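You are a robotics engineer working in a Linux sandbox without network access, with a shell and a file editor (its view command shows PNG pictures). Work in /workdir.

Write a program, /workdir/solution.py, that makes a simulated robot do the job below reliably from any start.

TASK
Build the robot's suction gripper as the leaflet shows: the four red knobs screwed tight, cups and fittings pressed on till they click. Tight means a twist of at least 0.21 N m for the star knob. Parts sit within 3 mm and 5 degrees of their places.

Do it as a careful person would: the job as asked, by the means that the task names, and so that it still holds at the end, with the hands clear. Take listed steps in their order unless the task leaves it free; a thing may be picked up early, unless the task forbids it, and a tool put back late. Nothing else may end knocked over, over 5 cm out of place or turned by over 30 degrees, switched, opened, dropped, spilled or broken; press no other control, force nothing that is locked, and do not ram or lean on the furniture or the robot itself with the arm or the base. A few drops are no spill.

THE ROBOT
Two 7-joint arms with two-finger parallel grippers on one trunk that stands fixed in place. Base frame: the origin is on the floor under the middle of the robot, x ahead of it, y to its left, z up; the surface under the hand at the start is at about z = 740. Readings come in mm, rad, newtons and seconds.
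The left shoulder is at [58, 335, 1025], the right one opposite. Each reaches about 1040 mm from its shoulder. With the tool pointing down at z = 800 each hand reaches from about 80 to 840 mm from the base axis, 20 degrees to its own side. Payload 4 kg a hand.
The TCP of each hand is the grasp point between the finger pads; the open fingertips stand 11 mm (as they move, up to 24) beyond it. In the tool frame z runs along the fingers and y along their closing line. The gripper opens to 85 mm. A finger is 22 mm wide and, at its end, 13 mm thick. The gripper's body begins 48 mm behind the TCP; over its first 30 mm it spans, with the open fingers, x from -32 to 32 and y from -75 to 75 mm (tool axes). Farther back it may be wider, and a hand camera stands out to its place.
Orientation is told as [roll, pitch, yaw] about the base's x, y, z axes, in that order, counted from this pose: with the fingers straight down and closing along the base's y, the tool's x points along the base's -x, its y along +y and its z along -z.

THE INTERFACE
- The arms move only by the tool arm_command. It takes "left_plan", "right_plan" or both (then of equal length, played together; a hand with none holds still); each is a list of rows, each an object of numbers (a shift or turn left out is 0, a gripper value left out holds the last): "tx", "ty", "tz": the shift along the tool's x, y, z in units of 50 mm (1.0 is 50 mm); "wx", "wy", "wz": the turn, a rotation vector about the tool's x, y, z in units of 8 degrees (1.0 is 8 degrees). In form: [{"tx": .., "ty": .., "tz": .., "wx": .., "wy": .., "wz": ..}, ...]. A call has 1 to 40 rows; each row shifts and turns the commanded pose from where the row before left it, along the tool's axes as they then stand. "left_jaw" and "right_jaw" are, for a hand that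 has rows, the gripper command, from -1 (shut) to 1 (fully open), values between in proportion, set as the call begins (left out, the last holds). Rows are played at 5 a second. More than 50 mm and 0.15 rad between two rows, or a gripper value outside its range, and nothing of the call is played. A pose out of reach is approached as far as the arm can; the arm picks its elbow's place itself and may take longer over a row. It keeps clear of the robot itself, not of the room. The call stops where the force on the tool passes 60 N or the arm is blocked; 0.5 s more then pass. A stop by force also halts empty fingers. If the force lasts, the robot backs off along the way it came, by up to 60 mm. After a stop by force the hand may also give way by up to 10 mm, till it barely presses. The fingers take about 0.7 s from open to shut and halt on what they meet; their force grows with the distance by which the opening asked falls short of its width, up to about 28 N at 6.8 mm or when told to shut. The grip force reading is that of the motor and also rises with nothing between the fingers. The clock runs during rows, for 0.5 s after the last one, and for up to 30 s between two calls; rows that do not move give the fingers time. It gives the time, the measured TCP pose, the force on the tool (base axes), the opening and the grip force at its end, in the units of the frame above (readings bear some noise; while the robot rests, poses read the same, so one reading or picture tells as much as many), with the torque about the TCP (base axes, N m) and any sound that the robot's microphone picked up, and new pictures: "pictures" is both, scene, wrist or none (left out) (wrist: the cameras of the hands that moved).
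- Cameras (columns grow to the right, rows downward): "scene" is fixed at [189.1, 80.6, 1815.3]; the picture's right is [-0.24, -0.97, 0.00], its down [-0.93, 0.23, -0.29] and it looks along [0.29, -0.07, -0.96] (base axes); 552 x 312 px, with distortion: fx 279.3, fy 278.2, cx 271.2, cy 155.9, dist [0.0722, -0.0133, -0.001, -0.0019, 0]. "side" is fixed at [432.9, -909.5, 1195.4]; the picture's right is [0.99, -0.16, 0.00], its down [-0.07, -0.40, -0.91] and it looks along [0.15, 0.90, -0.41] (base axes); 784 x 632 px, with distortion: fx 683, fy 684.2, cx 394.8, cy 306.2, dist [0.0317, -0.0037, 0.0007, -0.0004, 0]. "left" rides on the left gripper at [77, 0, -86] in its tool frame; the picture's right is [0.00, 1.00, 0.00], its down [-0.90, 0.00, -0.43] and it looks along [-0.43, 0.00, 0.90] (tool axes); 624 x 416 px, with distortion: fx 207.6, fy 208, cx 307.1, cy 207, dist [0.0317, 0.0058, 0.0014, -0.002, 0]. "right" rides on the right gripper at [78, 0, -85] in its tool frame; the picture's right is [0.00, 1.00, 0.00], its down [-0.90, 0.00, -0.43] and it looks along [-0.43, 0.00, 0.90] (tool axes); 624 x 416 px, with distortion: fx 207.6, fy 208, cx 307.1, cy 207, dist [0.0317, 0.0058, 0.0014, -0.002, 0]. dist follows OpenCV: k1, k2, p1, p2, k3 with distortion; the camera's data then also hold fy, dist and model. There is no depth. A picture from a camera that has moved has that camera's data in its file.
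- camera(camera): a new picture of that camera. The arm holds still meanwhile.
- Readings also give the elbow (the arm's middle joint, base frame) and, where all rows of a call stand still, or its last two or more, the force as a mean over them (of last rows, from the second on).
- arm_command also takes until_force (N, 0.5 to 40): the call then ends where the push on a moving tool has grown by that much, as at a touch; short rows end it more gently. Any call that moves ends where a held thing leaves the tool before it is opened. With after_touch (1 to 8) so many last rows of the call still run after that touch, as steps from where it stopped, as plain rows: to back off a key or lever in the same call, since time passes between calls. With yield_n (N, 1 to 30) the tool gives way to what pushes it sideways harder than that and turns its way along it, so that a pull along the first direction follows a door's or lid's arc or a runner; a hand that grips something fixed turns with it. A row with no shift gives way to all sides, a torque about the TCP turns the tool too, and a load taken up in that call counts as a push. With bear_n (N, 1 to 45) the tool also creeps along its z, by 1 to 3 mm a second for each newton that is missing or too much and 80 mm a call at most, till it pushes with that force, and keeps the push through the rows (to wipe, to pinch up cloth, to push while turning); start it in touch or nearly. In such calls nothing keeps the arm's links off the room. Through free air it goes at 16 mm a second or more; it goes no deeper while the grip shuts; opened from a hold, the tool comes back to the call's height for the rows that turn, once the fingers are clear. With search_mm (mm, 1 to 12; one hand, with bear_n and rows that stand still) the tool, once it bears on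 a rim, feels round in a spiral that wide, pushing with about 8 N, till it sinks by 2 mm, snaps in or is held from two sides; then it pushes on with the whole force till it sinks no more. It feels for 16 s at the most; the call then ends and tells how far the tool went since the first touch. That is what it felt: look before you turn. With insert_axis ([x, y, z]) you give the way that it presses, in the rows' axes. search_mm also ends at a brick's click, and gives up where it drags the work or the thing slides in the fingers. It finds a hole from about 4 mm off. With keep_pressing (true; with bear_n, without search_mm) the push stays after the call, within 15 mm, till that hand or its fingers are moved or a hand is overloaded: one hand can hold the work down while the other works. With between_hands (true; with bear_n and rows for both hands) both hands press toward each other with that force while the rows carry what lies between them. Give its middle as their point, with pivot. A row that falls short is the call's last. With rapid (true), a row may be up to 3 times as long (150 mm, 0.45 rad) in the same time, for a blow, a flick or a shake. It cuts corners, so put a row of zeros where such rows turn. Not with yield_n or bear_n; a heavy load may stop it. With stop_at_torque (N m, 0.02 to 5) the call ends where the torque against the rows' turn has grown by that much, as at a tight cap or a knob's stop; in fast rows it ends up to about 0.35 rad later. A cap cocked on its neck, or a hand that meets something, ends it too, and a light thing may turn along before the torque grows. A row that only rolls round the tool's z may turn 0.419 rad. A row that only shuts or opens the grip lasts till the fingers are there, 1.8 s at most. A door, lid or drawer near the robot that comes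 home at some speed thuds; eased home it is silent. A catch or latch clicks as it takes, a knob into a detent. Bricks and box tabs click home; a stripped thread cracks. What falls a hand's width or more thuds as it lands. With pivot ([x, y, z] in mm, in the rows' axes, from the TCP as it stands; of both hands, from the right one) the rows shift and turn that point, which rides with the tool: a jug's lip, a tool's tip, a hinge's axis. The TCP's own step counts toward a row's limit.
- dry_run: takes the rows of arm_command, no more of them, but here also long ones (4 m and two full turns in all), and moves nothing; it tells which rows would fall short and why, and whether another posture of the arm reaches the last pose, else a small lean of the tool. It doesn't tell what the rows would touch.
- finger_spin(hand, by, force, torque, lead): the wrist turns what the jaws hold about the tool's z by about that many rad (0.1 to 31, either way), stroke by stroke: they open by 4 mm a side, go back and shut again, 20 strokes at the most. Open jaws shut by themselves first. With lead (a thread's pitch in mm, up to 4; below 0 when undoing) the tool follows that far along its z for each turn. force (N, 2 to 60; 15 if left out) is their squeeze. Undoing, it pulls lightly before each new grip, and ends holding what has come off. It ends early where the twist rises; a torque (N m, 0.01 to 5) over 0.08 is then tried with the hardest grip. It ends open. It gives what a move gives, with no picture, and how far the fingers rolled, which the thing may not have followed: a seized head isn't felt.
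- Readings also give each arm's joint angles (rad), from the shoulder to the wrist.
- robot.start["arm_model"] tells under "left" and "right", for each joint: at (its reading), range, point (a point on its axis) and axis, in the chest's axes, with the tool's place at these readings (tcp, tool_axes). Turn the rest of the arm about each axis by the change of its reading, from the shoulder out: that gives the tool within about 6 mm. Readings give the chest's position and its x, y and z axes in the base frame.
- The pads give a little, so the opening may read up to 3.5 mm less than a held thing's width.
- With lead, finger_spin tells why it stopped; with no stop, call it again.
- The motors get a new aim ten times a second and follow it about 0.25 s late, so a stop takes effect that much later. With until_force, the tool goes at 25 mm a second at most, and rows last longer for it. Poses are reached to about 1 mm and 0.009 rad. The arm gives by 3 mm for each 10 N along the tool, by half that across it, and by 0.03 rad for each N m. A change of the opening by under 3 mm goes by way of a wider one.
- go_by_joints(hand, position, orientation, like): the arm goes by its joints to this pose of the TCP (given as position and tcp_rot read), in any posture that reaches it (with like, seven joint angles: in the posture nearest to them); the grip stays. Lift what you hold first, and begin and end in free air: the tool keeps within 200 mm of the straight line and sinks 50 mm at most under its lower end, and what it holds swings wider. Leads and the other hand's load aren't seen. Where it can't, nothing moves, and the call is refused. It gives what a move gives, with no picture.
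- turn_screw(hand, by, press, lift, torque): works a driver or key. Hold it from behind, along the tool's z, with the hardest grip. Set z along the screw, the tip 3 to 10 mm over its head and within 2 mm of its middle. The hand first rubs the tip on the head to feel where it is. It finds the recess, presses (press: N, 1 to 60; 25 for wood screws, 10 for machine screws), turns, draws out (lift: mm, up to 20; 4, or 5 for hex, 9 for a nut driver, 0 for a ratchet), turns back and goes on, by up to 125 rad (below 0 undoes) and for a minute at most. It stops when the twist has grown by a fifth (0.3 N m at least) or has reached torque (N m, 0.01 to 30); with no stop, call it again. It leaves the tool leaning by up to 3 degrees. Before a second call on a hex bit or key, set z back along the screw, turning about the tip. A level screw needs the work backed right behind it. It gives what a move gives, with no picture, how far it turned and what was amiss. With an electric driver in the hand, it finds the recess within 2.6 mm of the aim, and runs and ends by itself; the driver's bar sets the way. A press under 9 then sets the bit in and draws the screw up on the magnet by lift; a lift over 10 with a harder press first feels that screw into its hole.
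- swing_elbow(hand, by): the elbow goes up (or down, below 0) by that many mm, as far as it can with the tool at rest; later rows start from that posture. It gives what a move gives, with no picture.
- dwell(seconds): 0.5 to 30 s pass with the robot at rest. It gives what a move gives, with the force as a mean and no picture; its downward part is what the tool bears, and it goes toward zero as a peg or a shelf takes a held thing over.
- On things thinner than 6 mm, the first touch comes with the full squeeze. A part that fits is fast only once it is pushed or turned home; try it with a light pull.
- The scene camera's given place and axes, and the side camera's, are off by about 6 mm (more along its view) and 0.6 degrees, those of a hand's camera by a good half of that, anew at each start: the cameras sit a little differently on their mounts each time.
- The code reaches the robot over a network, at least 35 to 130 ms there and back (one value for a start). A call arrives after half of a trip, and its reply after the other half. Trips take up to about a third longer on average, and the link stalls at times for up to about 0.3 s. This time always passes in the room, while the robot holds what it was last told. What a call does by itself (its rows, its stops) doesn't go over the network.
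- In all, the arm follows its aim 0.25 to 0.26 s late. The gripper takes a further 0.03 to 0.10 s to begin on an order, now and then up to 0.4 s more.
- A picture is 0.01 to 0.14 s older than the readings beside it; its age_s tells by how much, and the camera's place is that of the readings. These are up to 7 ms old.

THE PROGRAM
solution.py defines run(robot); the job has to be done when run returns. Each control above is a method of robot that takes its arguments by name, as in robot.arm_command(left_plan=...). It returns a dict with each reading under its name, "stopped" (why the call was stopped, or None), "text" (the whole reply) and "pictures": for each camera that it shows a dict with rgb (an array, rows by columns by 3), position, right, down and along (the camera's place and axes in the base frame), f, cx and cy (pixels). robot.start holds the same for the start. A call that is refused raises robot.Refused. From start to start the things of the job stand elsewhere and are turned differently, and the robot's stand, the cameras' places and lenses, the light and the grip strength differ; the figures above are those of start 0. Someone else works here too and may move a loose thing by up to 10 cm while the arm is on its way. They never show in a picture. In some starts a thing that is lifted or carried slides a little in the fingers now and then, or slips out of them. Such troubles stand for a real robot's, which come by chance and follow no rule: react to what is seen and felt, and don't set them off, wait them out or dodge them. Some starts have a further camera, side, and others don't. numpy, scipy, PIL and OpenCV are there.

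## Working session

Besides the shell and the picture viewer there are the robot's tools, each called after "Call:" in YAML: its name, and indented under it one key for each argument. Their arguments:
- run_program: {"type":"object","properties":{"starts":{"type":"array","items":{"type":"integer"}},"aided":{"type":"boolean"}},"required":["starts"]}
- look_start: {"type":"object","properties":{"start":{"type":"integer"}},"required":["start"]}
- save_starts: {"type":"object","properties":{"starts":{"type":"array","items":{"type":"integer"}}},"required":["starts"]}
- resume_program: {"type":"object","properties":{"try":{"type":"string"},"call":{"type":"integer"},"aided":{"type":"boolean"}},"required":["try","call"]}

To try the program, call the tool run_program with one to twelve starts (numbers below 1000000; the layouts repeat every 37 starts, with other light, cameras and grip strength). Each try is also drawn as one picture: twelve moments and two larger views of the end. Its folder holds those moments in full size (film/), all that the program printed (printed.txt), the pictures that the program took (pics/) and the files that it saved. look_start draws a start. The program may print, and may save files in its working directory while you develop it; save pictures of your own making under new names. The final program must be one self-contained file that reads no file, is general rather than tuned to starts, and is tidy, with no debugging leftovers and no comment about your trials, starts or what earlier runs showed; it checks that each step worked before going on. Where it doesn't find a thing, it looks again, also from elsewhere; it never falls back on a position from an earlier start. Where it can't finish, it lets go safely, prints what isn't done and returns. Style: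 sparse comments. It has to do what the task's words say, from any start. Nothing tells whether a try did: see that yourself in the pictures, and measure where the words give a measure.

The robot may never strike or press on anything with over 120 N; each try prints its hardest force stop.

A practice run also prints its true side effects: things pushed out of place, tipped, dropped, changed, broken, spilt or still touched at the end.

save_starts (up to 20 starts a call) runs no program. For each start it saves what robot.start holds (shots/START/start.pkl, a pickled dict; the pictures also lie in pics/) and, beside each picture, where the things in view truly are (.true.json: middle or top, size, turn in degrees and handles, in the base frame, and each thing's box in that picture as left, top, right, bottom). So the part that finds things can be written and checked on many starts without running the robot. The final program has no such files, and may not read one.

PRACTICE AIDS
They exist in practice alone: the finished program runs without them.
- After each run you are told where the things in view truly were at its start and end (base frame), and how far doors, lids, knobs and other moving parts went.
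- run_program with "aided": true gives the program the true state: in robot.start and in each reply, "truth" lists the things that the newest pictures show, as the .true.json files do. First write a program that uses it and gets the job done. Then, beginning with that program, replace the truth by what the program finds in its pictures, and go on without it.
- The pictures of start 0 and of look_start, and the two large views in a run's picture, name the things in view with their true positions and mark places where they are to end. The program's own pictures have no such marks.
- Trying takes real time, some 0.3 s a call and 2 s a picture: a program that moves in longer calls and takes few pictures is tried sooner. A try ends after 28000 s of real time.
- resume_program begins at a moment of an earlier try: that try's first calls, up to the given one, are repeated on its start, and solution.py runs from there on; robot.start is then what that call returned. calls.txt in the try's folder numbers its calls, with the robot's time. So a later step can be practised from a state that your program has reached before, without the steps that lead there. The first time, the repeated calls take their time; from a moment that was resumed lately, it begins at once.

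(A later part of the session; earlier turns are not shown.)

```bash
cd /workdir; cat src/g_job.py
```

```text
# ---------------------------------------------------------------- the job

def another_first(choices, part):
    first = part.failures // 2 % len(choices)
    return choices[first:] + choices[:first]


class Job:
    def __init__(self, robot):
        self.link = Link(robot)
        self.both = [Arm(self.link, name) for name in ("left", "right")]
        self.random = np.random.default_rng(0)
        self.arms, self.slots, self.views = [], [], []
        self.world = self.held = self.as_gripped = None
        self.surveyed, self.doubts = False, 0

    def open_slots(self):
        return [slot for slot in self.slots if not slot.part]

    # ------------------------------------------------------------ moving

    def park(self, arm):
        if not arm.parked:
            try:
                self.go(arm, arm.rest_pose(), alone=False) if self.world else self.fly(arm, arm.rest_pose())
            finally:
                arm.unwind()
            arm.parked = True

    def fly(self, arm, *goals):
        """Moves high above the table, for as long as it is not known what stands there."""
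        up = at_height(arm.aim, max(arm.aim[2, 3], TABLE + 300))
        self.follow(arm, [arm.within_reach(pose) for pose in (up, *goals)], opening=85)

    def make_way_for(self, arm):
        self.park(self.both[self.both[0] is arm])

    def route(self, arm, goal, then=()):
        """A clear way to the goal from which the arm can also go on through further poses, or None."""
        self.make_way_for(arm)
        return self.own_route(arm, goal, then)

    def own_route(self, arm, goal, then=()):
        if self.held:
            balls, bodies = loaded_hand(self.held.part.kind, self.held.hold, self.held.width), self.world.bodies(self.held.part)
        else:
            balls, bodies = hand_balls(arm.opening), self.world.bodies()
        for way in itertools.islice(routes(arm, goal, balls, bodies, self.world.hub), 7):
            if arm.can_follow(way + list(then)):
                return way
        return None

    def follow(self, arm, way, opening=None):
        arrived = arm.move(*way, opening=opening)
        self.check_grip()
        if not arrived:
            raise Trouble("the arm was stopped on its way")

    def go(self, arm, goal, then=(), alone=True):
        way = self.route(arm, goal, then) if alone else self.own_route(arm, goal)
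        if way is None:
            raise Trouble("there is no clear way for the arm")
        self.follow(arm, way)

    # ------------------------------------------------------------ looking

    def find_hub(self):
        views = [View(picture) for name, picture in self.link.state["pictures"].items() if name != "side"]
        for arm in self.both:
            self.park(arm)
        for attempt in range(3):
            hub = spot_plate(views)
            self.arms = [arm for arm in self.both if hub is not None
                         and arm.spare_reach(frame(hub[:3, 3] + UP * 130, TOOL_DOWN)) > -25]
            circled = [view for arm in self.arms for view in self.circle(arm, hub[:3, 3], attempt * 0.2)]
            hub = calibrate(hub, circled) if circled else None
            if hub is not None:
                return face_filter_side(hub, circled), circled
            for arm, y in itertools.product(self.both, (120, 380)):
                views.append(self.look_down(arm, np.array([450 + 60 * attempt, arm.side * y, TABLE + 330]), 0))
        raise Trouble("the hub was not found")

    def circle(self, arm, centre, phase):
        self.make_way_for(arm)
        self.fly(arm)
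        for twist, z in ((0, 300), (-2.3, 200), (-0.8, 150), (0.8, 200), (2.3, 150)):
            yaw = arm.easy_yaw(centre) + arm.side * twist * (1 - phase)
            arm.move(arm.within_reach(frame(centre + UP * z - heading(yaw) * (z - 190) * 0.6, tool_axes(yaw))), opening=85)
            yield arm.look()

    def look_down(self, arm, spot, twist):
        self.make_way_for(arm)
        self.fly(arm, frame(spot, tool_axes(arm.easy_yaw(spot) + twist)))
        return arm.look()

    def survey(self):
        if not self.world:
            self.map_table()
        self.search(self.views)
        self.surveyed = True

    def map_table(self):
        hub, views = self.find_hub()
        for side, y in itertools.product((-1, 1), (60, 270, 480)):
            arm, spot = max(self.arms, key=lambda arm: arm.side * side), apply(hub, (80, side * y, 305))
            twist = wrap(bearing(hub[:3, 1] * side) - arm.easy_yaw(spot))
            views.append(self.look_down(arm, spot, np.clip(twist, -2.3, 2.3)))
        self.world, self.slots = World(hub, views), leaflet_steps(hub)
        for view in views:
            view.arm.lens = self.world.prepare(view)
        self.world.discover(views[::-1], views)
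        self.views = views

    def look(self, arm):
        view = self.world.prepare(arm.look())
        if not self.held:
            self.world.revise(view)
        return view

    def look_at(self, points, weights=None, earlier=None):
        weights = np.ones(len(points)) if weights is None else weights
        choices = [choice for arm in self.arms for choice in viewpoints(arm, points, weights, self.world, self.random, earlier)]
        for _, arm, pose in sorted(choices, key=lambda choice: -choice[0] * (0.85 if choice[1].parked else 1)):
            way = self.route(arm, pose)
            if way:
                self.follow(arm, way)
                if arm.opening < 80:
                    arm.set_jaws(85)
                self.views = self.views[-23:] + [self.look(arm)]
                return self.views[-1]
        raise Trouble("there is no place to look from")

    def search(self, seen=()):
        """Looks for the missing parts: along the way they went, on and under the plate, and all over the table."""
        world = self.world
        x, y = np.mgrid[TABLE_NEAR + 20:TABLE_FAR:22, -TABLE_SIDE + 20:TABLE_SIDE:22].reshape(2, -1)
        grid, out = np.stack([x, y, 0 * x + 16], 1), np.maximum(abs(x), abs(y))
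        points = apply(world.hub, np.vstack([grid[out > 62], grid[out < PLATE_HALF] + UP * PLATE_TOP]))
        out = abs(world.local(points)[:, :2]).max(1)
        weights = np.where(out < 105, 10.0 if seen else 3.0, 0.3)
        if seen:
            weights[points[:, 2] > PLATE_LEVEL] = 0.3
        for kind in set(world.missing()) & set(world.trails):
            weights += 30 * np.exp(-length((points[:, None] - world.trails[kind])[..., :2]).min(1) / 45)
        weights *= world.on_table(points)
        fresh = seen
        for _ in range(20):
            if not world.missing():
                break
            for view in fresh:
                weights *= 1 - 0.85 * visibility(view.arm, view.tool[None], points, world.hub)[0] * in_sight(view.pose[:3, 3], points, world)
            fresh = [self.look_at(points, weights)]
            world.discover(fresh, self.views, spills=not seen)

    def examine(self, part):
        """Settles from two sides how a part lies."""
        points = apply(part.pose, SKINS[part.kind][::5])
        first = self.look_at(points)
        views = [first, self.look_at(points, earlier=first.pose[:3, 3])]
        if part in self.world.parts:
            self.world.settle(part, views)

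    # ------------------------------------------------------------ gripping

    def check_grip(self):
        held = self.held
        if held and held.arm.opening < held.width - 6:
            self.held = None
            held.arm.set_jaws(held.opening)
            self.world.forget(held.part, held.arm.pose[:3, 3])
            raise Trouble(f"the {held.part.kind} slipped out of the fingers")

    def choose(self, plans, further=lambda plan: []):
        """Takes the hand to the first of the plans that the arm can carry out."""
        for plan in plans:
            tool = grip_pose(plan.part, plan.hold, plan.skew)
            out = shifted(tool, plan.way_out)
            way = self.route(plan.arm, tool @ frame(-UP * APPROACH), [tool, out, shifted(out, UP * 25)] + further(plan))
            if way:
                self.follow(plan.arm, way)
                return plan
        raise Trouble("the arm cannot take any of the planned grips")

    def pick(self, plan):
        arm, part, world = plan.arm, plan.part, self.world
        expected, self.views = part.pose, []
        arm.set_jaws(plan.opening)
        view = self.look(arm)
        if part in world.parts:
            world.confirm(view, part)
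        if part.kind not in OBLONG:  # its spin about its own axis does not matter
            part.pose = frame(part.pose[:3, 3], turn(np.cross(expected[:3, 2], part.pose[:3, 2])) @ expected[:3, :3])
        if part not in world.parts or not part.examined or length(apply(part.pose - expected, SKINS[part.kind])).max() > 7 + 3 * part.daring:
            part.examined &= part.upright
            raise Trouble(f"the {part.kind} is not as it was")
        tool = grip_pose(part, plan.hold, plan.skew)
        arm.move(shifted(tool, -50 * tool[:3, 2]))
        if not arm.move(tool, step=10, until_force=6) or abs(arm.set_jaws(0) - plan.width + 0.5) > 3.5:
            arm.set_jaws(plan.opening)
            arm.shift(-55 * tool[:3, 2])
            part.sureness, part.examined = 0, False
            raise Trouble(f"the {part.kind} was not gripped")
        pose, closing = arm.pose @ inverse(plan.hold), arm.pose[:3, 1]
        miss = part.middle - apply(pose, MIDDLES[part.kind])
        part.pose = shifted(pose, (miss - closing * (miss @ closing)) * ([0, 0, 1] if plan.skew else 1))
        self.held = plan
        view = self.look(arm)
        window = world.window(view, part, 8)
        _, pose = refine([window], part.pose, np.array([[*np.cross(closing, UP), 0, 0, 0]]), step=1.5, finest=0.05)
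        match, _, pixels = window.judge(pose)
        debug("in-hand", part.kind, "match %.2f" % match, (pose[:3, 3] - part.pose[:3, 3]) @ arm.pose[:3, :3], "miss", miss @ arm.pose[:3, :3])
        if match > 0.8 and pixels > 150 and length(pose[:3, 3] - part.pose[:3, 3]) < 5:
            part.pose = pose
        self.held = plan._replace(hold=inverse(part.pose) @ arm.pose)
        self.as_gripped = Part(part.kind, part.pose), view, world.masks(view, part.middle, part)("red" if part.kind == "knob" else "blue")
        for way in [UP * 2.5, plan.way_out] * int(plan.way_out.any()) + [UP * 20]:
            clear = arm.shift(way, 8)
            self.check_grip()
            if not clear:
                raise Trouble(f"the {part.kind} caught on something")

    def check_hold(self):
        """Compares a picture of the held part with how it was gripped."""
        held = self.held
        view = self.look(held.arm)
        self.check_grip()
        return not slid(*self.as_gripped, view)

    def release(self):
        held, self.held = self.held, None
        held.arm.set_jaws(held.opening)
        held.arm.shift(-30 * held.arm.aim[:3, 2], 8)
        held.arm.move(shifted(held.arm.aim, -25 * held.arm.aim[:3, 2]))

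    def set_down(self, slot=None, avoid=()):
        held = self.held
        arm, part = held.arm, held.part
        for place in itertools.islice(free_places(self.world, self.slots, self.arms, held, slot, avoid), 8):
            way = self.route(arm, shifted(place @ held.hold, UP * 25), [place @ held.hold])
            if way:
                break
        else:
            raise Trouble(f"there is no place to set the {part.kind} down")
        self.follow(arm, way)
        certain = self.check_hold() and part.upright and not part.failures
        if arm.move(shifted(place @ held.hold, UP * 12), step=5, until_force=3):
            arm.shift(-UP * 20, 3, step=3)
        self.check_grip()
        part.pose = resting(part.kind, place[:3, :3], *apply(arm.pose @ inverse(self.held.hold), MIDDLES[part.kind])[:2])
        part.sureness, part.examined, part.meant_for = 0, certain, slot
        self.release()
        self.look(arm)

    # ------------------------------------------------------------ making room

    def forecast(self):
        """Goes through the open slots in thought; gives the plans for the first and the parts that will be hard to get at."""
        waiting = self.world.loose()
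        built, first, blocked = self.world.bodies(*waiting), None, []
        for slot in self.open_slots():
            parts = sorted((part for part in waiting if part.kind == slot.kind),
                           key=lambda part: length(part.middle - slot.pose[:3, 3]) + 200 * part.failures
                           + 1000 * (part.meant_for not in (None, slot)))
            plans = []
            for part in parts:
                plans = direct_plans(part, slot, self.arms, built + [b for other in waiting if other is not part for b in other.bodies()])
                if plans:
                    break
            if parts:
                waiting.remove(plans[0].part if plans else parts[0])
                blocked += [(parts[0], slot)] * (not plans)
            first = plans if first is None else first
            built = built + slot.bodies()
        return first, blocked

    def rescue(self, part, slot, behind=()):
        """Moves a part, or else one that is in its way, to where it is easier to get at."""
        world = self.world
        if part.sureness < 0.3:
            self.look_at(apply(part.pose, SKINS[part.kind][::5]))
            if part not in world.parts:
                return
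        booms = [boom for boom in world.loose("boom") if boom is not part and boom.upright]
        plans = loose_plans(part, self.arms, world.bodies(part))
        covered = abs(world.local(part.middle)[:2]).max() < PLATE_HALF + (12 if plans else 45) and part.level == TABLE
        if covered and (not plans or plans[0].cost > 6.5 or part.failures % 2):
            strokes = rake_strokes(part, booms, self.arms, world.hub, world.bodies)
            if strokes:
                return self.rake(part, another_first(strokes, part))
        if plans:
            self.pick(self.choose(another_first(plans, part)))
            return self.set_down(slot, behind)
        near = sorted((other for other in world.loose() if other not in (part, *behind)), key=lambda other: length(other.middle - part.middle))
        for count in range(1, min(len(near), 6) * (len(behind) < 2)):
            def without(*parts):
                return world.bodies(*parts, *near[:count])
            if loose_plans(part, self.arms, without(part)) or covered and rake_strokes(part, booms, self.arms, world.hub, without):
                return self.rescue(near[count - 1], None, (*behind, part))
        part.examined = False
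        raise Trouble(f"the {part.kind} cannot be got at")

    def rake(self, part, strokes):
        plan = self.choose([stroke.plan for stroke in strokes], lambda plan: next(list(s.poses) for s in strokes if s.plan is plan))
        self.pick(plan)
        arm = plan.arm
        first, start, last = next(stroke.poses for stroke in strokes if stroke.plan is plan) @ inverse(plan.hold) @ self.held.hold
        self.go(arm, shifted(first, UP * 20))
        if not self.check_hold():
            raise Trouble("the boom slid in the fingers")
        arm.move(first)
        entered = arm.move(start, step=10, until_force=5)
        if entered:
            arm.move(last, step=3, until_force=8)
            way = arm.aim[:3, 3] - start[:3, 3]
            part.pose, part.examined = shifted(part.pose, way * max(1 - 3 / (length(way) + 1e-9), 0)), False
            arm.move(start, step=10, until_force=6)
        part.sureness = 0
        arm.move(first, step=10, until_force=6)
        self.check_grip()
        arm.shift(UP * 20)
        self.set_down(self.open_slots()[0], [part])
        if not entered:
            raise Trouble(f"the boom did not get behind the {part.kind}")

    # ------------------------------------------------------------ fitting

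    def mount(self, slot, plans):
        def over(plan, hold):
            return shifted(plan.place @ hold, UP * (slot.entry + 18))

        plans = sorted(plans, key=lambda plan: plan.cost + 0.8 * plan.arm.parked)
        plan = self.choose(another_first(plans[:8], plans[0].part), lambda plan: [over(plan, plan.hold), plan.place @ plan.hold])
        self.pick(plan)
        arm, part = plan.arm, plan.part
        self.go(arm, over(plan, self.held.hold))
        if not self.check_hold() and part.failures % 3 < 2:
            raise Trouble(f"the {part.kind} slid in the fingers")
        seat, errors = plan.place @ self.held.hold, []
        for height in (9, 6, 3):
            arm.move(shifted(seat, UP * (slot.entry + height)), step=5, until_force=5)
            errors.append(arm.pose[:3, 3] - arm.aim[:3, 3])
        aim = shifted(seat, -np.mean(errors, 0))
        fit = {"boom": self.lay_boom, "knob": self.screw_knob, "silencer": self.push_on}.get(part.kind, self.press_on)
        try:
            fit(arm, slot, seat, aim)
        except Trouble:
            if self.held:
                arm.shift(UP * (seat[2, 3] + slot.entry + 18 - arm.aim[2, 3]), 10)
            raise
        part.pose, part.mounted, slot.part = shifted(slot.pose, -UP * 6 * (part.kind == "knob")), True, part
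        self.release()
        self.check_fitted(slot, self.look(arm))
        if part.kind == "boom" and self.press(slot) is False:
            self.reopen(slot)

    def reopen(self, slot):
        slot.part.mounted = slot.part.examined = False
        slot.part = None
        raise Trouble(f"the {slot.kind} did not stay in its place")

    def check_fitted(self, slot, view=None):
        part = slot.part
        for attempt in range(view is None, 3):
            view = self.look_at(apply(part.pose, SKINS[part.kind][::5]) + UP * 10) if attempt else view
            match, share, _ = self.world.window(view, part).judge(part.pose)
            debug("mounted", part.kind, "%.2f %.2f" % (match, share))
            if match > 0.5 or share < 0.2 and not attempt:
                return
        self.reopen(slot)

    def touch(self, arm, seat, aim, force):
        """Lowers the part onto its seat; tells how far above that it stopped."""
        arm.move(at_height(aim, arm.aim[2, 3]))
        arm.move(shifted(aim, -UP * 2.5), step=3, until_force=force)
        self.check_grip()
        debug("touch", arm.pose[:3, 3] - seat[:3, 3], arm.read("contact_force"))
        return arm.pose[2, 3] - seat[2, 3]

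    def lay_boom(self, arm, slot, seat, aim):
        if self.touch(arm, seat, aim, 5) > 3:
            arm.bear([{}] * 5, bear_n=9, search_mm=4)
            drift = (arm.pose[:3, 3] - seat[:3, 3]) * [1, 1, 0]
            if length(drift) > 6 or self.touch(arm, seat, shifted(aim, drift), 6) > 4.5:
                raise Trouble("the boom did not go onto its stud")

    def holds_fast(self, arm):
        """Tries a light pull."""
        arm.move(at_height(arm.aim, arm.pose[2, 3]))
        before = arm.aim
        fast = not arm.shift(UP * 5, 3.5, step=1.5)
        self.check_grip()
        if fast:
            arm.move(before)
        return fast

    def press_on(self, arm, slot, seat, aim):
        snaps = self.link.snaps
        self.touch(arm, seat, aim, 5)
        for force in (16, 24, 35):
            on_pin = arm.pose[2, 3] - seat[2, 3] < slot.entry - 3
            if self.link.snaps > snaps or not on_pin and force > 16:
                break
            arm.bear([{}] * 6, **(dict(bear_n=force) if on_pin else dict(bear_n=22, search_mm=4)))
            self.check_grip()
            debug("press", arm.pose[:3, 3] - seat[:3, 3], self.link.snaps - snaps)
        if self.link.snaps == snaps:
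            raise Trouble(f"the {slot.kind} did not click")

    def feel_for_pin(self, arm, slot, seat, aim, height):
        """Tries spots round the aim until the part gets lower than this height over its seat, or else takes the lowest."""
        tried = []
        for offset in [heading(a) * r for r, n in ((0, 1), (1.4, 6), (2.6, 9)) for a in np.arange(n) * 2 * np.pi / n]:
            tried.append((self.touch(arm, seat, shifted(aim, offset), 3), offset))
            if tried[-1][0] < height:
                return offset
            arm.move(at_height(arm.aim, seat[2, 3] + slot.entry + 3))
            if len(tried) == 7 and min(tried, key=SCORE)[0] < height + 0.7:
                break
        offset = min(tried, key=SCORE)[1]
        self.touch(arm, seat, shifted(aim, offset), 7)
        return offset

    def push_on(self, arm, slot, seat, aim):
        """Lets go halfway down the pin and pushes with the fingertips: snapping on in the grip, it would pull the ejector off."""
        snaps = self.link.snaps
        offset = self.feel_for_pin(arm, slot, seat, shifted(aim, UP * 7.5), 7.5)
        if arm.pose[2, 3] - seat[2, 3] > 7.5:
            return self.press_on(arm, slot, seat, shifted(aim, offset))
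        held, self.held = self.held, None
        arm.set_jaws(held.opening)
        arm.shift(UP * 35, 8)
        if self.link.snaps == snaps and not self.push_home(arm, slot, slot.push_pose(seat[:3, :3])):
            self.world.forget(held.part, slot.pose[:3, 3])
            raise Trouble(f"the {slot.kind} did not click")
        self.held = held

    def push_home(self, arm, slot, home):
        """Presses on a part with the shut fingertips; tells whether it clicked or, if it is a boom, lies flat."""
        def done():
            return abs(arm.pose[2, 3] - home[2, 3]) < 1.5 if slot.kind == "boom" else self.link.snaps > snaps

        snaps = self.link.snaps
        arm.move(shifted(home, UP * (slot.entry + 3)), opening=0)
        arm.set_jaws(0)
        arm.move(shifted(home, -UP * 3), step=3, until_force=4)
        debug("push", arm.pose[:3, 3] - home[:3, 3], arm.read("contact_force"), self.link.snaps - snaps)
        for force in (8, 14, 22):
            if not done() and arm.pose[2, 3] > home[2, 3] - 2:
                arm.bear([{}] * 6, bear_n=force)
                debug("push", arm.pose[:3, 3] - home[:3, 3], arm.read("contact_force"), self.link.snaps - snaps)
        seated = done()
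        arm.shift(UP * 12)
        return seated

    def press(self, slot):
        """Pushes a fitted part home with the hand that suits best; tells whether it is seated, or None if no hand gets there."""
        homes = np.array([slot.push_pose(yaw[:3, :3] @ TOOL_DOWN) for yaw in YAWS])
        room = crowding(least_gap(homes, RISE, hand_balls(0), self.world.bodies(slot.part)))
        choices = [(cost + 3 * arm.parked + 0.3 * abs(arm.twist(home) - arm.twist(arm.aim)), arm, home)
                   for arm in self.arms for cost, home in zip(strain(arm, homes) + room, homes) if np.isfinite(cost)]
        for _, arm, home in sorted(choices, key=SCORE)[:6]:
            way = self.route(arm, shifted(home, UP * 45), [home])
            if way:
                self.follow(arm, way)
                arm.set_jaws(0)
                seated = self.push_home(arm, slot, home)
                arm.move(shifted(arm.aim, UP * 35))
                return seated
        return None

    def unlatched(self):
        """The slots whose parts may have popped off, those nearest to a hand first."""
        pressed = [slot for slot in self.slots if slot.part and slot.kind not in ("boom", "knob")]
        if self.link.snaps - self.link.pops + self.doubts >= len(pressed):
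            return []
        return sorted(pressed, key=lambda slot: min(length(slot.pose[:3, 3] - arm.pose[:3, 3]) for arm in self.arms))

    def press_again(self):
        """Presses on the fitted parts until all are latched; a push on the silencer can pop the ejector under it."""
        slots = sorted(self.unlatched(), key=lambda slot: slot.kind == "silencer")
        for slot in slots + [slot.base for slot in slots if slot.kind == "silencer"]:
            self.check_fitted(slot)
            self.press(slot)
            if not self.unlatched():
                return
        self.doubts += 1

    def screw_knob(self, arm, slot, seat, aim):
        offset = self.feel_for_pin(arm, slot, seat, aim, 1.1)
        stud = slot.pose[:3, 3]
        start = shifted(at_height(arm.aim, arm.pose[2, 3]), -UP)
        axis = stud + aim[:3, 3] - seat[:3, 3] + offset
        turned = [frame(axis - UP * a / (2 * np.pi), turn_z(-a)) @ shifted(start, -axis) for a in np.linspace(0, STROKE, 30)]
        arm.play(arm.rows([arm.aim] + turned))
        arm.aim = turned[-1]
        if not self.holds_fast(arm):
            raise Trouble("the knob's thread did not take")
        self.tighten(arm, slot, frame((*(stud + aim[:3, 3] - seat[:3, 3])[:2], arm.aim[2, 3]), arm.aim[:3, :3]))

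    def tighten(self, arm, slot, centred):
        def roll(angle):
            return [{}] * 3 + [{"wz": np.degrees(angle / 11) / 8}] * 11

        held, self.held = self.held, None
        arm.move(centred, opening=held.opening - 2)
        for _ in range(7):
            arm.play([{"tz": 0.667 / 50}] + roll(-STROKE)[1:], held.opening - 2)
            reply = arm.play(roll(STROKE), 0, stop_at_torque=0.2)
            arm.aim = shifted(arm.aim, -UP * 0.667)
            if reply["stopped"]:
                break
        for _ in range(4):
            reply = self.link.call("finger_spin", hand=arm.name, by=12, force=20, torque=0.29, lead=1)
            arm.aim, self.held = arm.pose, held
            if "torque asked" in (reply["stopped"] or ""):
                return
        self.held = None
        raise Trouble("the knob did not get tight")

    # ------------------------------------------------------------ the whole

    def let_go(self):
        """After trouble: puts down what is held, if need be on the spot."""
        for _ in range(2):
            try:
                self.check_grip()
                if self.held:
                    self.set_down()
            except Trouble as trouble:
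                print(f"{trouble}.")
        if self.held:
            arm, part = self.held.arm, self.held.part
            arm.shift(UP * (TABLE - arm.aim[2, 3]), 3)
            self.world.forget(part, arm.pose[:3, 3])
            self.release()

    def rest(self, wanted=True):
        for arm in self.both * wanted:
            try:
                self.park(arm)
            except Trouble:
                arm.shift(-60 * arm.aim[:3, 2])
                arm.shift(UP * 60)

    def step(self, slot):
        world = self.world
        if world.trails or not world.loose(slot.kind):
            self.search()
            world.trails.clear()
        for part in world.loose():
            if not part.examined:
                return self.examine(part)
        plans, blocked = self.forecast()
        patience = 20 if slot.kind == "boom" and len(world.loose("boom")) == 1 else 7  # the last boom is the last rake
        blocked = [(part, own) for part, own in blocked if part.failures + part.moves < patience or own is slot or part.level > TABLE]
        blocked.sort(key=lambda item: (item[0].failures + item[0].moves - 3 * (not item[0].upright or item[0].level > TABLE),
                                       -abs(world.local(item[0].middle)[:2]).max()))
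        if not blocked and not plans:
            raise Trouble(f"no {slot.kind} was found")
        part = blocked[0][0] if blocked else plans[0].part
        part.moves += 1
        debug("step", slot.kind, part.kind, world.local(part.middle), "blocked", len(blocked))
        try:
            self.rescue(*blocked[0]) if blocked else self.mount(slot, plans)
        except Trouble:
            part.failures += 1
            raise

    def build(self):
        steps, troubles = Counter(), Counter()
        while not self.surveyed or self.open_slots() or self.unlatched():
            slot = (self.open_slots() + [None])[0]
            steps[slot] += 1
            if steps[slot] > 80 or troubles[slot] >= 20:
                raise Trouble("too many attempts have failed")
            try:
                if not self.surveyed:
                    self.survey()
                elif self.unlatched():
                    self.press_again()
                else:
                    self.step(slot)
            except Trouble as trouble:
                print(f"{trouble}; trying again.")
                troubles[slot] += 1
                self.let_go()
                self.rest(troubles[slot] % 2 == 0)


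def run(robot):
    job = Job(robot)
    try:
        job.build()
    except Trouble as trouble:
        print(f"Stopping: {trouble}.")
    job.rest()
    undone = [slot.kind for slot in job.open_slots()] if job.slots else list(COUNTS)
    if job.doubts or job.unlatched():
        print("A part was heard to pop off and was not heard to click in again.")
    print("Not fitted: " + ", ".join(undone) + "." if undone else "The gripper is built.")
```

```bash
cd /workdir; cat src/f_plan.py
```

```text
# ---------------------------------------------------------------- planning

Plan = namedtuple("Plan", "cost arm part hold width opening skew way_out place")
Stroke = namedtuple("Stroke", "plan poses")

# For a grip from above: the width, the height at which the pads meet the part, and how far behind the fingertips.
GRIPS = {"boom": (22, 13.4, 4.6), "knob": (27, 15, 7), "cup": (39.5, 29, 18), "filter": (28, 21, 12),
         "ejector": (24, 21, 10), "silencer": (17, 27, 12), "sensor": (19, 32, 13)}
# Where along a part it may be gripped, and at what cost: held far from its hole, a boom pivots when it meets the stud.
ALONG = {"boom": {-27: 0, -40: 0.3, -16: 1, 12: 6}, "ejector": {0: 0, -14: 0.6, 14: 0.6}}
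MOST_TWIST, MOST_LEAN, STROKE, APPROACH = 2.45, 1.24, 4 * np.pi / 3, 65.0
YAWS = np.array([frame(axes=turn_z(k * np.pi / 12)) for k in range(24)])
ON_SIDE = frame(axes=turn([np.pi / 2, 0, 0])) @ YAWS[::12]
RISE = UP * np.array([0, 10, 20, 32, 45, 60, 80])[:, None]


class Slot:
    """Where a part belongs: on the hub or on another slot's part. It first touches entry mm higher."""

    def __init__(self, kind, base, position, entry, yaw=0.0):
        self.kind, self.base, self.entry, self.part = kind, base, entry, None
        self.offset = frame(position, turn_z(yaw))

    @property
    def pose(self):
        base = self.base
        if isinstance(base, Slot):
            base = base.part.pose if base.part else base.pose
        return base @ self.offset

    def bodies(self):
        return [(solid, self.pose) for solid in SHAPES[self.kind]]

    def push_pose(self, axes):
        """The pose of the tool with these axes whose shut fingertips rest on the fitted part."""
        top = apply(self.pose, {"boom": (-54, 0, 16), "ejector": (-14, 0, 31)}.get(self.kind, 2 * MIDDLES[self.kind]))
        return frame(top - axes @ (np.clip(-100 * axes[2, 0], -10, 10), 0, fingertip(0)), axes)


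def leaflet_steps(hub):
    booms = [Slot("boom", hub, heading(a) * (STUD_RADIUS + 37) + UP * PLATE_TOP, 24, a) for a in DIAGONALS]
    knobs = [Slot("knob", hub, heading(a) * STUD_RADIUS + UP * 82, 2) for a in DIAGONALS]
    cups = [Slot("cup", boom, (38, 0, 21), 10) for boom in booms]
    ejector = Slot("ejector", hub, (0, 0, PLATE_TOP), 9, -np.pi / 2)
    return booms + knobs + cups + [Slot("filter", hub, (60, 0, PLATE_TOP), 11), ejector,
                                   Slot("silencer", ejector, (18, 0, 31), 10), Slot("sensor", hub, (-60, 0, PLATE_TOP), 10)]


def make_holds(width, facings, pitches, contacts, offsets):
    """Poses of the tool in a part's frame: every facing, pitch, point of contact and place of that on the pads."""
    axes = facings[:, None, :3, :3] @ turn(np.outer(pitches, [0, 1, 0])) @ TOOL_DOWN
    on_pad = np.array([(side, 0, fingertip(width) - depth) for side, depth in offsets])
    holds = np.tile(np.eye(4), (len(facings), len(pitches), len(contacts), len(offsets), 1, 1))
    holds[..., :3, :3] = axes[:, :, None, None]
    holds[..., :3, 3] = np.array(contacts, float)[:, None] - np.einsum("fpij,oj->fpoi", axes, on_pad)[:, :, None]
    return holds.reshape(-1, 4, 4)


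def faces(kind):
    """The ways to clasp a part: width, frames whose y is the closing line, and points of contact."""
    width = GRIPS[kind][0]
    if kind == "boom":
        return [(width, YAWS[::12], [(x, 0, z) for x in (-46, -25, 0, 25, 46) for z in (5, 11)]),
                (16, ON_SIDE, [(x, y, 8) for x in (-40, -15, 10) for y in (-5, 5)])]
    if kind == "ejector":
        return [(width, YAWS[::12], [(x, 0, z) for x in (-22, 0, 22) for z in (7, 15, 24)]),
                (60, YAWS[6::12], [(0, y, z) for y in (-4, 4) for z in (10, 20)])]
    heights = {"knob": (9.5, 13, 17), "cup": (29,), "filter": (9, 21, 37), "silencer": (9, 20, 32), "sensor": (10, 24, 39)}
    other = (18, YAWS, [(0, 0, 3), (0, 0, 6)]) if kind == "cup" else (2 * MIDDLES[kind][2], ON_SIDE, [MIDDLES[kind]])
    return [(width, YAWS, [(0, 0, z) for z in heights[kind]]), other]


def swept_hand(width, opening):
    shut = hand_balls(width)
    return np.vstack([hand_balls(opening), shut[shut[:, 2] > 10]])


def least_gap(poses, ways, balls, bodies, cap=8.0, floor=TABLE):
    """The least gap over each pose shifted by each of the ways."""
    moved = np.repeat(np.reshape(poses, (-1, 1, 4, 4)), np.shape(ways)[-2], 1)
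    moved[..., :3, 3] += ways
    return gaps(moved, balls, bodies, cap, floor).reshape(moved.shape[:2]).min(1)


def backwards(poses, distances):
    return -poses[..., None, :3, 2] * np.array(distances)[:, None]


def lean_of(poses):
    return np.arccos(np.clip(-poses[..., 2, 2], -1, 1))


def strain(arm, poses, wanted_twist=0.0):
    """How awkward poses are for an arm; infinite where it cannot take them."""
    spare, twist = arm.spare_reach(poses), arm.twist(poses)
    cost = 0.25 * (twist - wanted_twist) ** 2 + np.clip(1 - spare / 25, 0, 1) * 2
    return np.where((spare > 0) & (abs(twist) < MOST_TWIST) & (lean_of(poses) < MOST_LEAN), cost, np.inf)


def crowding(gap):
    return np.where(gap > 2.5, np.maximum(7 - gap, 0) * 0.5, np.inf)


def direct_plans(part, slot, arms, bodies):
    """Ways to take an upright part from above straight to its slot, the best first."""
    kind = part.kind
    if not part.upright or part.level > TABLE or least_gap(part.pose, RISE[1:], part_balls(kind), bodies)[0] < 4:
        return []
    width, height, depth = GRIPS[kind]
    balls, symmetric = swept_hand(width, width + 14), kind not in OBLONG
    alongs = {along: cost for along, cost in ALONG.get(kind, {0: 0}).items() if cost < 2 + 3 * part.moves}
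    facings = YAWS[::1 if kind in ROUND else 2 if symmetric else 12]
    plans = []
    for pitch, along in itertools.product([0] if kind == "knob" else [0, -0.2, 0.2, -0.4, 0.4, -0.6, 0.6], alongs):
        if plans and min(plan.cost for plan in plans) < 2.5 + 6 * abs(pitch):
            break
        holds = make_holds(width, facings, [pitch], [(along, 0, height)], [(0, depth)])
        places = slot.pose @ (YAWS @ holds[0] if symmetric else holds)
        costs = []
        for poses, wanted in ((part.pose @ holds, 0.0), (places, STROKE / 2 * (kind == "knob"))):
            cost = np.array([strain(arm, poses, wanted) for arm in arms])
            usable = np.isfinite(cost).any(0)
            if usable.any():
                ways = np.concatenate([backwards(poses[usable], RISE[1:, 2]), np.tile(RISE, (usable.sum(), 1, 1))], 1)
                cost[:, usable] += crowding(least_gap(poses[usable], ways[:, -7 if pitch == 0 else 0:], balls, bodies))
            costs.append(cost)
        if kind == "knob":
            costs[0] += 1.5 * (np.arange(len(holds)) % 2)
        for arm, pick, place in zip(arms, *costs):
            for i in np.argsort(pick)[:4]:
                j = place.argmin() if symmetric else i
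                cost = pick[i] + place[j] + 6 * abs(pitch) + alongs[along]
                if np.isfinite(cost):
                    plans.append(Plan(cost, arm, part, holds[i], width, width + 14, 0.0, 0 * UP, places[j] @ inverse(holds[i])))
    return sorted(plans, key=lambda plan: plan.cost)


def disorder(kind, axes):
    """How many times a part with these axes has to be turned over before it stands upright."""
    up = axes[..., 2, :3]
    return np.where(up[..., 2] > 0.9, 0, np.where((up[..., 2] < -0.6) | ((kind == "boom") & (abs(up[..., 1]) > 0.7)), 2, 1))


def grip_pose(part, hold, skew):
    """Where the tool grips; with a skew it is turned about the vertical, and the part turns as the jaws shut."""
    tool = part.pose @ hold
    turned = frame(axes=turn_z(skew)) @ tool
    turned[..., 3] += (tool - turned) @ [0, 0, 12, 1]
    return turned


def loose_plans(part, arms, bodies):
    """Ways to take a part at any tilt of the hand: first to turn it nearer to upright, then to move it as it lies."""
    now = disorder(part.kind, part.pose)
    return (turning_plans(part, arms, bodies, now - 1) if now else []) + turning_plans(part, arms, bodies, now)


def turning_options(part, arms, bodies, goal):
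    """Grips that are free, and from which the part can be set down with no more disorder than the goal."""
    kind = part.kind
    as_it_lies = 0 < disorder(kind, part.pose) == goal
    skews = (0, 0.45, -0.45, 0.85, -0.85) if kind == "boom" or as_it_lies and abs(part.pose[2, 2]) < 0.7 else (0,)
    for width, facings, contacts in faces(kind):
        holds = make_holds(width, facings, np.radians(np.arange(-180, 180, 10)), contacts, [(0, 10), (0, 4), (-7, 4), (7, 4)])
        base = np.tile([0, 0.5, 1, 1], len(holds) // 4) + 0.01 * length(holds[:, :3, 3] - MIDDLES[kind])
        if kind == "cup" and width < 20:
            base[gaps(holds, hand_balls(width + 2), Part(kind, np.eye(4)).bodies(), 1.0, -np.inf) < 0] = np.inf
        upright = np.repeat(facings, len(holds) // len(facings), 0).transpose(0, 2, 1)
        rests = [frame(axes=turn([0, tilt, 0])) @ upright for tilt in (0, np.pi / 2, -np.pi / 2)]
        for rest, skew in itertools.product([np.tile(part.pose, (len(holds), 1, 1))] if as_it_lies else rests, skews):
            rest[:, 2, 3] = TABLE - (SKINS[kind] @ rest[:, 2, :3].T).min(0)
            poses, places = grip_pose(part, holds, skew), rest @ holds
            cost = base + 1.5 * (lean_of(poses) ** 2 + lean_of(places) ** 2) + 8 * abs(skew) + 10 * abs(poses[:, 2, 1])
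            cost[(disorder(kind, rest) > goal) | (lean_of(places) > MOST_LEAN)] = np.inf
            before = poses @ frame(-UP * APPROACH)
            costs = np.array([cost + np.where(arm.spare_reach(before) > 0, strain(arm, poses), np.inf) for arm in arms])
            opening = min(width + 10 - part.daring * 1.6 + (60 if kind == "boom" else 40) * abs(skew), 85)
            balls, usable = swept_hand(width, opening), np.flatnonzero(np.isfinite(costs).any(0))
            usable = usable[gaps(places[usable], balls, []) > (1 if goal else 3)]
            for some in (balls[::9], balls):
                usable = usable[gaps(poses[usable], some, bodies, cap=3.0) + part.daring > 2.5]
            for (arm, cost), i in itertools.product(zip(arms, costs), usable):
                if np.isfinite(cost[i]):
                    yield Plan(cost[i], arm, part, holds[i], width, opening, skew, None, resting(kind, rest[i, :3, :3], 0, 0))


def turning_plans(part, arms, bodies, goal, most=20):
    plans = []
    for plan in sorted(turning_options(part, arms, bodies, goal), key=lambda plan: plan.cost)[:15 * most]:
        if len(plans) >= 6 and plan.cost > min(other.cost for other in plans) + 0.5 or len(plans) >= most:
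            break
        tool = grip_pose(part, plan.hold, plan.skew)
        gap = least_gap(tool, backwards(tool, (0, 12, 25, 45, 70)), swept_hand(plan.width, plan.opening), bodies)[0]
        cost = plan.cost + crowding(gap + part.daring)
        way = way_out(plan, bodies) if np.isfinite(cost) else None
        if way is not None:
            plans.append(plan._replace(cost=float(cost), way_out=way))
    return sorted(plans, key=lambda plan: plan.cost)[:8]


def loaded_hand(kind, hold, width):
    return np.vstack([hand_balls(width), part_balls(kind, inverse(hold))])


def way_out(plan, bodies):
    """The level shift that takes a held part to where it can be lifted."""
    part = plan.part
    tools = [shifted(grip_pose(part, plan.hold, plan.skew * share), UP * 2.5) for share in (0, 0.5, 1)]
    swing = gaps(tools, part_balls(part.kind, inverse(plan.hold)), bodies, cap=0.0)
    if swing.min() < swing[0] - 3 - part.daring:
        return None
    tool, balls = tools[-1], loaded_hand(part.kind, plan.hold, plan.width)
    least = min(gaps(tool, balls, bodies)[0], 2.0) - 0.8 - part.daring
    if least_gap(tool, RISE[1:], balls, bodies)[0] > (3 - part.daring if part.level == TABLE else least):
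        return 0 * UP
    for far in (20, 35, 50, 70, 100):
        ways = YAWS[:, :3, 0] * far
        ends = np.array([shifted(tool, way) for way in ways])
        room = least_gap(ends, RISE[1:], balls, bodies, 10.0) + np.minimum(plan.arm.spare_reach(ends), 0)
        for i in np.argsort(-room)[:6]:
            if room[i] > 7 and least_gap(tool, np.linspace(0 * UP, ways[i], 12), balls, bodies)[0] > least:
                return ways[i]
    return None


def rake_strokes(part, booms, arms, hub, bodies_without):
    """Ways to draw a part from under the plate with the side of a boom that is held by one end."""
    local = apply(inverse(hub), part.middle)
    axis = abs(local[:2]).argmax()
    outward = hub[:3, axis] * np.sign(local[axis])
    need = max(PLATE_HALF + 30 - abs(local[axis]), 25)
    skin = apply(part.pose, SKINS[part.kind])
    options = []
    for end, pitch, facing in itertools.product((1, -1), (0, -0.25, 0.25, -0.5, 0.5, -0.75, 0.75), YAWS[::12]):
        hold = make_holds(22, facing[None], [pitch], [(44 * end, 0, 12)], [(0, 6)])[0]
        for angle, overlap, side in itertools.product(np.arange(-1.0, 1.01, 0.125), (14, 7), (1, -1)):
            push = turn_z(angle) @ outward
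            ahead = np.cross(UP, push) * side
            back = ((skin - part.middle) @ push).min() - 11 - 3
            start = frame((*(part.middle + push * back - ahead * (55 - overlap))[:2], TABLE), turn_z(bearing(ahead * -end))) @ hold
            entry = next(far for far in range(20, 400, 10)
                         if abs(apply(inverse(hub), part.middle + push * back + ahead * (overlap - far))[:2]).max() > PLATE_HALF + 22)
            poses = np.array([shifted(start, -ahead * entry), start, shifted(start, push * (need / np.cos(angle) + 3))])
            for arm in arms:
                cost = strain(arm, poses).max() + 3 * angle ** 2 + 3 * abs(pitch) + (overlap < 10) + (end < 0)
                if np.isfinite(cost):
                    options += [(cost + (0.15 - 0.06 * part.failures) * height, arm, hold, frame(UP * height) @ poses)
                                for height in (4, 11.5, 13.7, 16)]
    strokes, picks = [], {}
    for cost, arm, hold, poses in sorted(options, key=SCORE):
        if (arm, id(hold)) not in picks:
            costs = [strain(arm, boom.pose @ hold)
                     + crowding(least_gap(boom.pose @ hold, RISE, swept_hand(22, 36), bodies_without(boom))[0])
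                     + crowding(least_gap(boom.pose, RISE[1:], part_balls("boom"), bodies_without(boom))[0]) for boom in booms]
            picks[arm, id(hold)] = booms[np.argmin(costs)] if booms and np.isfinite(min(costs)) else None
        boom = picks[arm, id(hold)]
        if boom is None:
            continue
        bodies, balls = bodies_without(boom, part), loaded_hand("boom", hold, 22)
        first, start, last = poses[:, :3, 3]
        ways = np.vstack([np.linspace(first, start, 9), np.linspace(start, last, 6), first + RISE]) - start
        others = [body for body in bodies if body[0] not in HUB_TOP + HUB_FOOT]
        if (gaps(poses[1], balls, bodies, cap=4.0)[0] > 2.2 and least_gap(poses[1], ways, balls, bodies)[0] > 2.2
                and least_gap(poses[1], ways, balls, others, floor=0)[0] > 6 - part.daring
                and least_gap(poses[1], ways[:9], balls, part.bodies())[0] > 1.5
                and least_gap(part.pose, UP * 11 + np.linspace(0 * UP, last - start, 5), part_balls(part.kind),
                              [body for body in bodies if body[0] not in HUB_TOP])[0] > 1):
            strokes.append(Stroke(Plan(cost, arm, boom, hold, 22, 36, 0.0, 0 * UP, resting("boom", np.eye(3), 0, 0)), poses))
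            if len(strokes) == 4:
                break
    return strokes


def free_places(world, slots, arms, plan, slot, avoid):
    """Clear places, the nearest first, where a held part can be set down; at first only such as suit its next move."""
    arm, part, kind = plan.arm, plan.part, plan.part.kind
    bodies = world.bodies(part) + [body for later in slots if not later.part for body in later.bodies()]
    turns = disorder(kind, plan.place)
    x, y = np.mgrid[TABLE_NEAR:TABLE_FAR:25, -TABLE_SIDE:TABLE_SIDE:25].reshape(2, -1)
    spots = apply(world.hub, np.stack([x, y, 0 * x + 12], 1))
    radius = length((SKINS[kind] - MIDDLES[kind])[:, :2]).max()
    room = distances(spots, bodies, cap=200.0) - radius
    usable = world.on_table(spots, radius + 35) & (room > 32) & (np.hypot(x, y) > 215 + radius)
    cost = length(spots - arm.pose[:3, 3]) + 0.4 * np.hypot(x, y) + 5 * np.maximum((130 if turns else 60) - room, 0)
    cost += 1000 * ~world.on_table(spots, radius + 80) * bool(turns) - 2 * distances(spots, world.leaflet_bodies(), cap=130.0 + radius)
    above = np.array([frame(spot, TOOL_DOWN) for spot in spots])
    able = [other for other in arms if slot and other.spare_reach(frame(slot.pose[:3, 3] + UP * 30, TOOL_DOWN)) > 0] or arms
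    cost -= 2 * np.minimum(np.max([other.spare_reach(above) for other in able], 0), 40)
    for other in avoid:
        cost += 1000 * (length(spots - other.middle) < 230 + radius)
    balls, tried, spare = swept_hand(plan.width, plan.opening), [part.middle] * bool(turns or part.moves > 1), []

    def suits(place):
        if turns:
            return len(turning_plans(Part(kind, place), arms, world.bodies(part), turns - 1, most=3)) == 3
        return slot is None or any(other.cost < 9 for other in direct_plans(Part(kind, place), slot, arms, world.bodies(part)))

    for spot in spots[usable][np.argsort(cost[usable])]:
        if len(spare) > 100 or any(length(spot - other) < 60 for other in tried):
            continue
        places = frame((*spot[:2], 0)) @ YAWS @ resting(kind, plan.place[:3, :3], 0, 0)
        tools = places @ plan.hold
        costs = strain(arm, tools)
        order = [i for i in np.argsort(costs + 0.3 * wrap(yaw_of(tools) - yaw_of(arm.pose)) ** 2) if costs[i] < 4]
        for i in order[:21:3] if turns or kind in OBLONG else order[:3]:
            ways = np.vstack([backwards(tools[i], (0, 25, 50)), RISE[2::2]])
            if least_gap(tools[i], ways, balls, bodies, 14.0)[0] >= min(gaps(tools[i], balls, [])[0], 12) - 0.1:
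                tried.append(spot)
                if suits(places[i]):
                    yield places[i]
                    break
                spare.append(places[i])
    yield from spare


def routes(arm, goal, balls, bodies, hub):
    """Clear ways from the arm's aim to a goal, the lowest first: up, across and down."""
    start = arm.aim

    def gap(first, *goals):
        poses = np.array(arm.path(goals, 12, 0.1, first))
        return gaps(poses, balls, bodies).min() if arm.spare_reach(poses).min() > min(arm.spare_reach(start), 0) - 12 else -np.inf

    leave, arrive = np.minimum(gaps([start, goal], balls, bodies), 2.5) - 2
    if gap(start, goal) > 14:
        yield [goal]
    middle = apply(inverse(hub), (start[:3, 3] + goal[:3, 3]) / 2)
    for lift in (0, 25, 50, 80, 120, 170, 230, 290):
        z = min(max(start[2, 3], goal[2, 3]) + lift, TABLE + 380)
        up, over = arm.within_reach(at_height(start, z)), arm.within_reach(at_height(goal, z))
        if gap(start, up) > leave and gap(over, goal) > arrive:
            spot = apply(hub, (middle[0] - 130, middle[1], z - TABLE))
            detour = frame(spot, tool_axes(arm.easy_yaw(spot) + (arm.twist(up) + arm.twist(over)) / 2))
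            straightened = [frame(pose[:3, 3], tool_axes(yaw_of(pose))) for pose in (up, over) if lean_of(pose) > 0.3]
            for between in ([], [detour], straightened)[:3 if straightened else 2]:
                across = [arm.within_reach(pose) for pose in between] + [over]
                if gap(up, *across) > 14:
                    yield [up, *across, goal]


def visibility(arm, poses, points, hub):
    """How well the hand's camera would show each point from each pose of the tool, from 0 to 1."""
    cameras = poses @ arm.mount
    local = (points - cameras[:, None, :3, 3]) @ cameras[:, :3, :3]
    u, v = np.moveaxis(arm.lens.project(local, np.eye(4)).astype(int), -1, 0)
    clear = grow(np.pad(arm.lens.hand, 1, constant_values=1), 18) == 0
    seen = clear[np.clip(v, 0, len(clear) - 1), np.clip(u, 0, clear.shape[1] - 1)] & (local[..., 2] > 60)
    eyes, points = apply(inverse(hub), cameras[:, :3, 3])[:, None], apply(inverse(hub), points)
    for z in (PLATE_UNDER, PLATE_TOP):
        crossing = points + (eyes - points) * ((z - points[:, 2]) / (eyes[..., 2] - points[:, 2]))[..., None]
        seen &= (abs(crossing[..., :2]).max(-1) > PLATE_HALF + 2) | (points[:, 2] > z)
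    return seen * np.clip(1.5 - length(local) / 380, 0.05, 1)


def in_sight(eye, points, world):
    """Which points are not hidden from an eye by the parts that are fitted."""
    ways = (eye - points) / length(eye - points)[:, None]
    samples = points + ways * np.arange(14, 150, 9.0)[:, None, None]
    bodies = [body for part in world.parts if part.mounted for body in part.bodies()]
    return distances(samples.reshape(-1, 3), bodies, cap=3.0).reshape(samples.shape[:2]).min(0) > 2


def viewpoints(arm, points, weights, world, random, earlier=None):
    """Poses of the tool with their worth for a look at the weighted points, from another side than an earlier eye."""
    count = 1500
    focus = points[random.choice(len(points), count, p=weights / weights.sum())]
    azimuth, zenith = random.uniform(-np.pi, np.pi, count), random.uniform(0.45, 1.15, count)
    outward = np.stack([np.cos(azimuth), np.sin(azimuth), 0 * azimuth], 1)
    sight = outward * np.sin(zenith)[:, None] + UP * np.cos(zenith)[:, None]
    lean = np.maximum(zenith - random.uniform(0.3, 0.9, count), 0)
    poses = np.tile(np.eye(4), (count, 1, 1))
    poses[:, :3, :3] = tool_axes((azimuth + np.pi + random.uniform(-0.9, 0.9, count))[:, None], np.cross(UP, outward) * lean[:, None])
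    poses[:, :3, 3] = focus + sight * random.uniform(160, 340, (count, 1)) - poses[:, :3, :3] @ arm.mount[:3, 3]
    worth = np.exp(-0.05 * strain(arm, poses) - 0.15 * lean - length(poses[:, :3, 3] - arm.aim[:3, 3]) / 4000)
    if earlier is not None:
        worth *= np.minimum(length(sight - (earlier - focus) / length(earlier - focus)[:, None]), 0.9) ** 2
    usable = np.flatnonzero(worth)[:400]
    usable = usable[gaps(poses[usable], hand_balls(85), world.bodies(), cap=25.0) > 22]
    chief = np.argsort(-weights)[:500]
    poses, shown = poses[usable], visibility(arm, poses[usable], points[chief], world.hub) * weights[chief] * worth[usable, None]
    choices = [(shown[i] @ in_sight((poses[i] @ arm.mount)[:3, 3], points[chief], world), arm, poses[i])
               for i in np.argsort(-shown.sum(1))[:40]]
    return [choice for choice in sorted(choices, key=SCORE, reverse=True)[:5] if choice[0] > 0]
```

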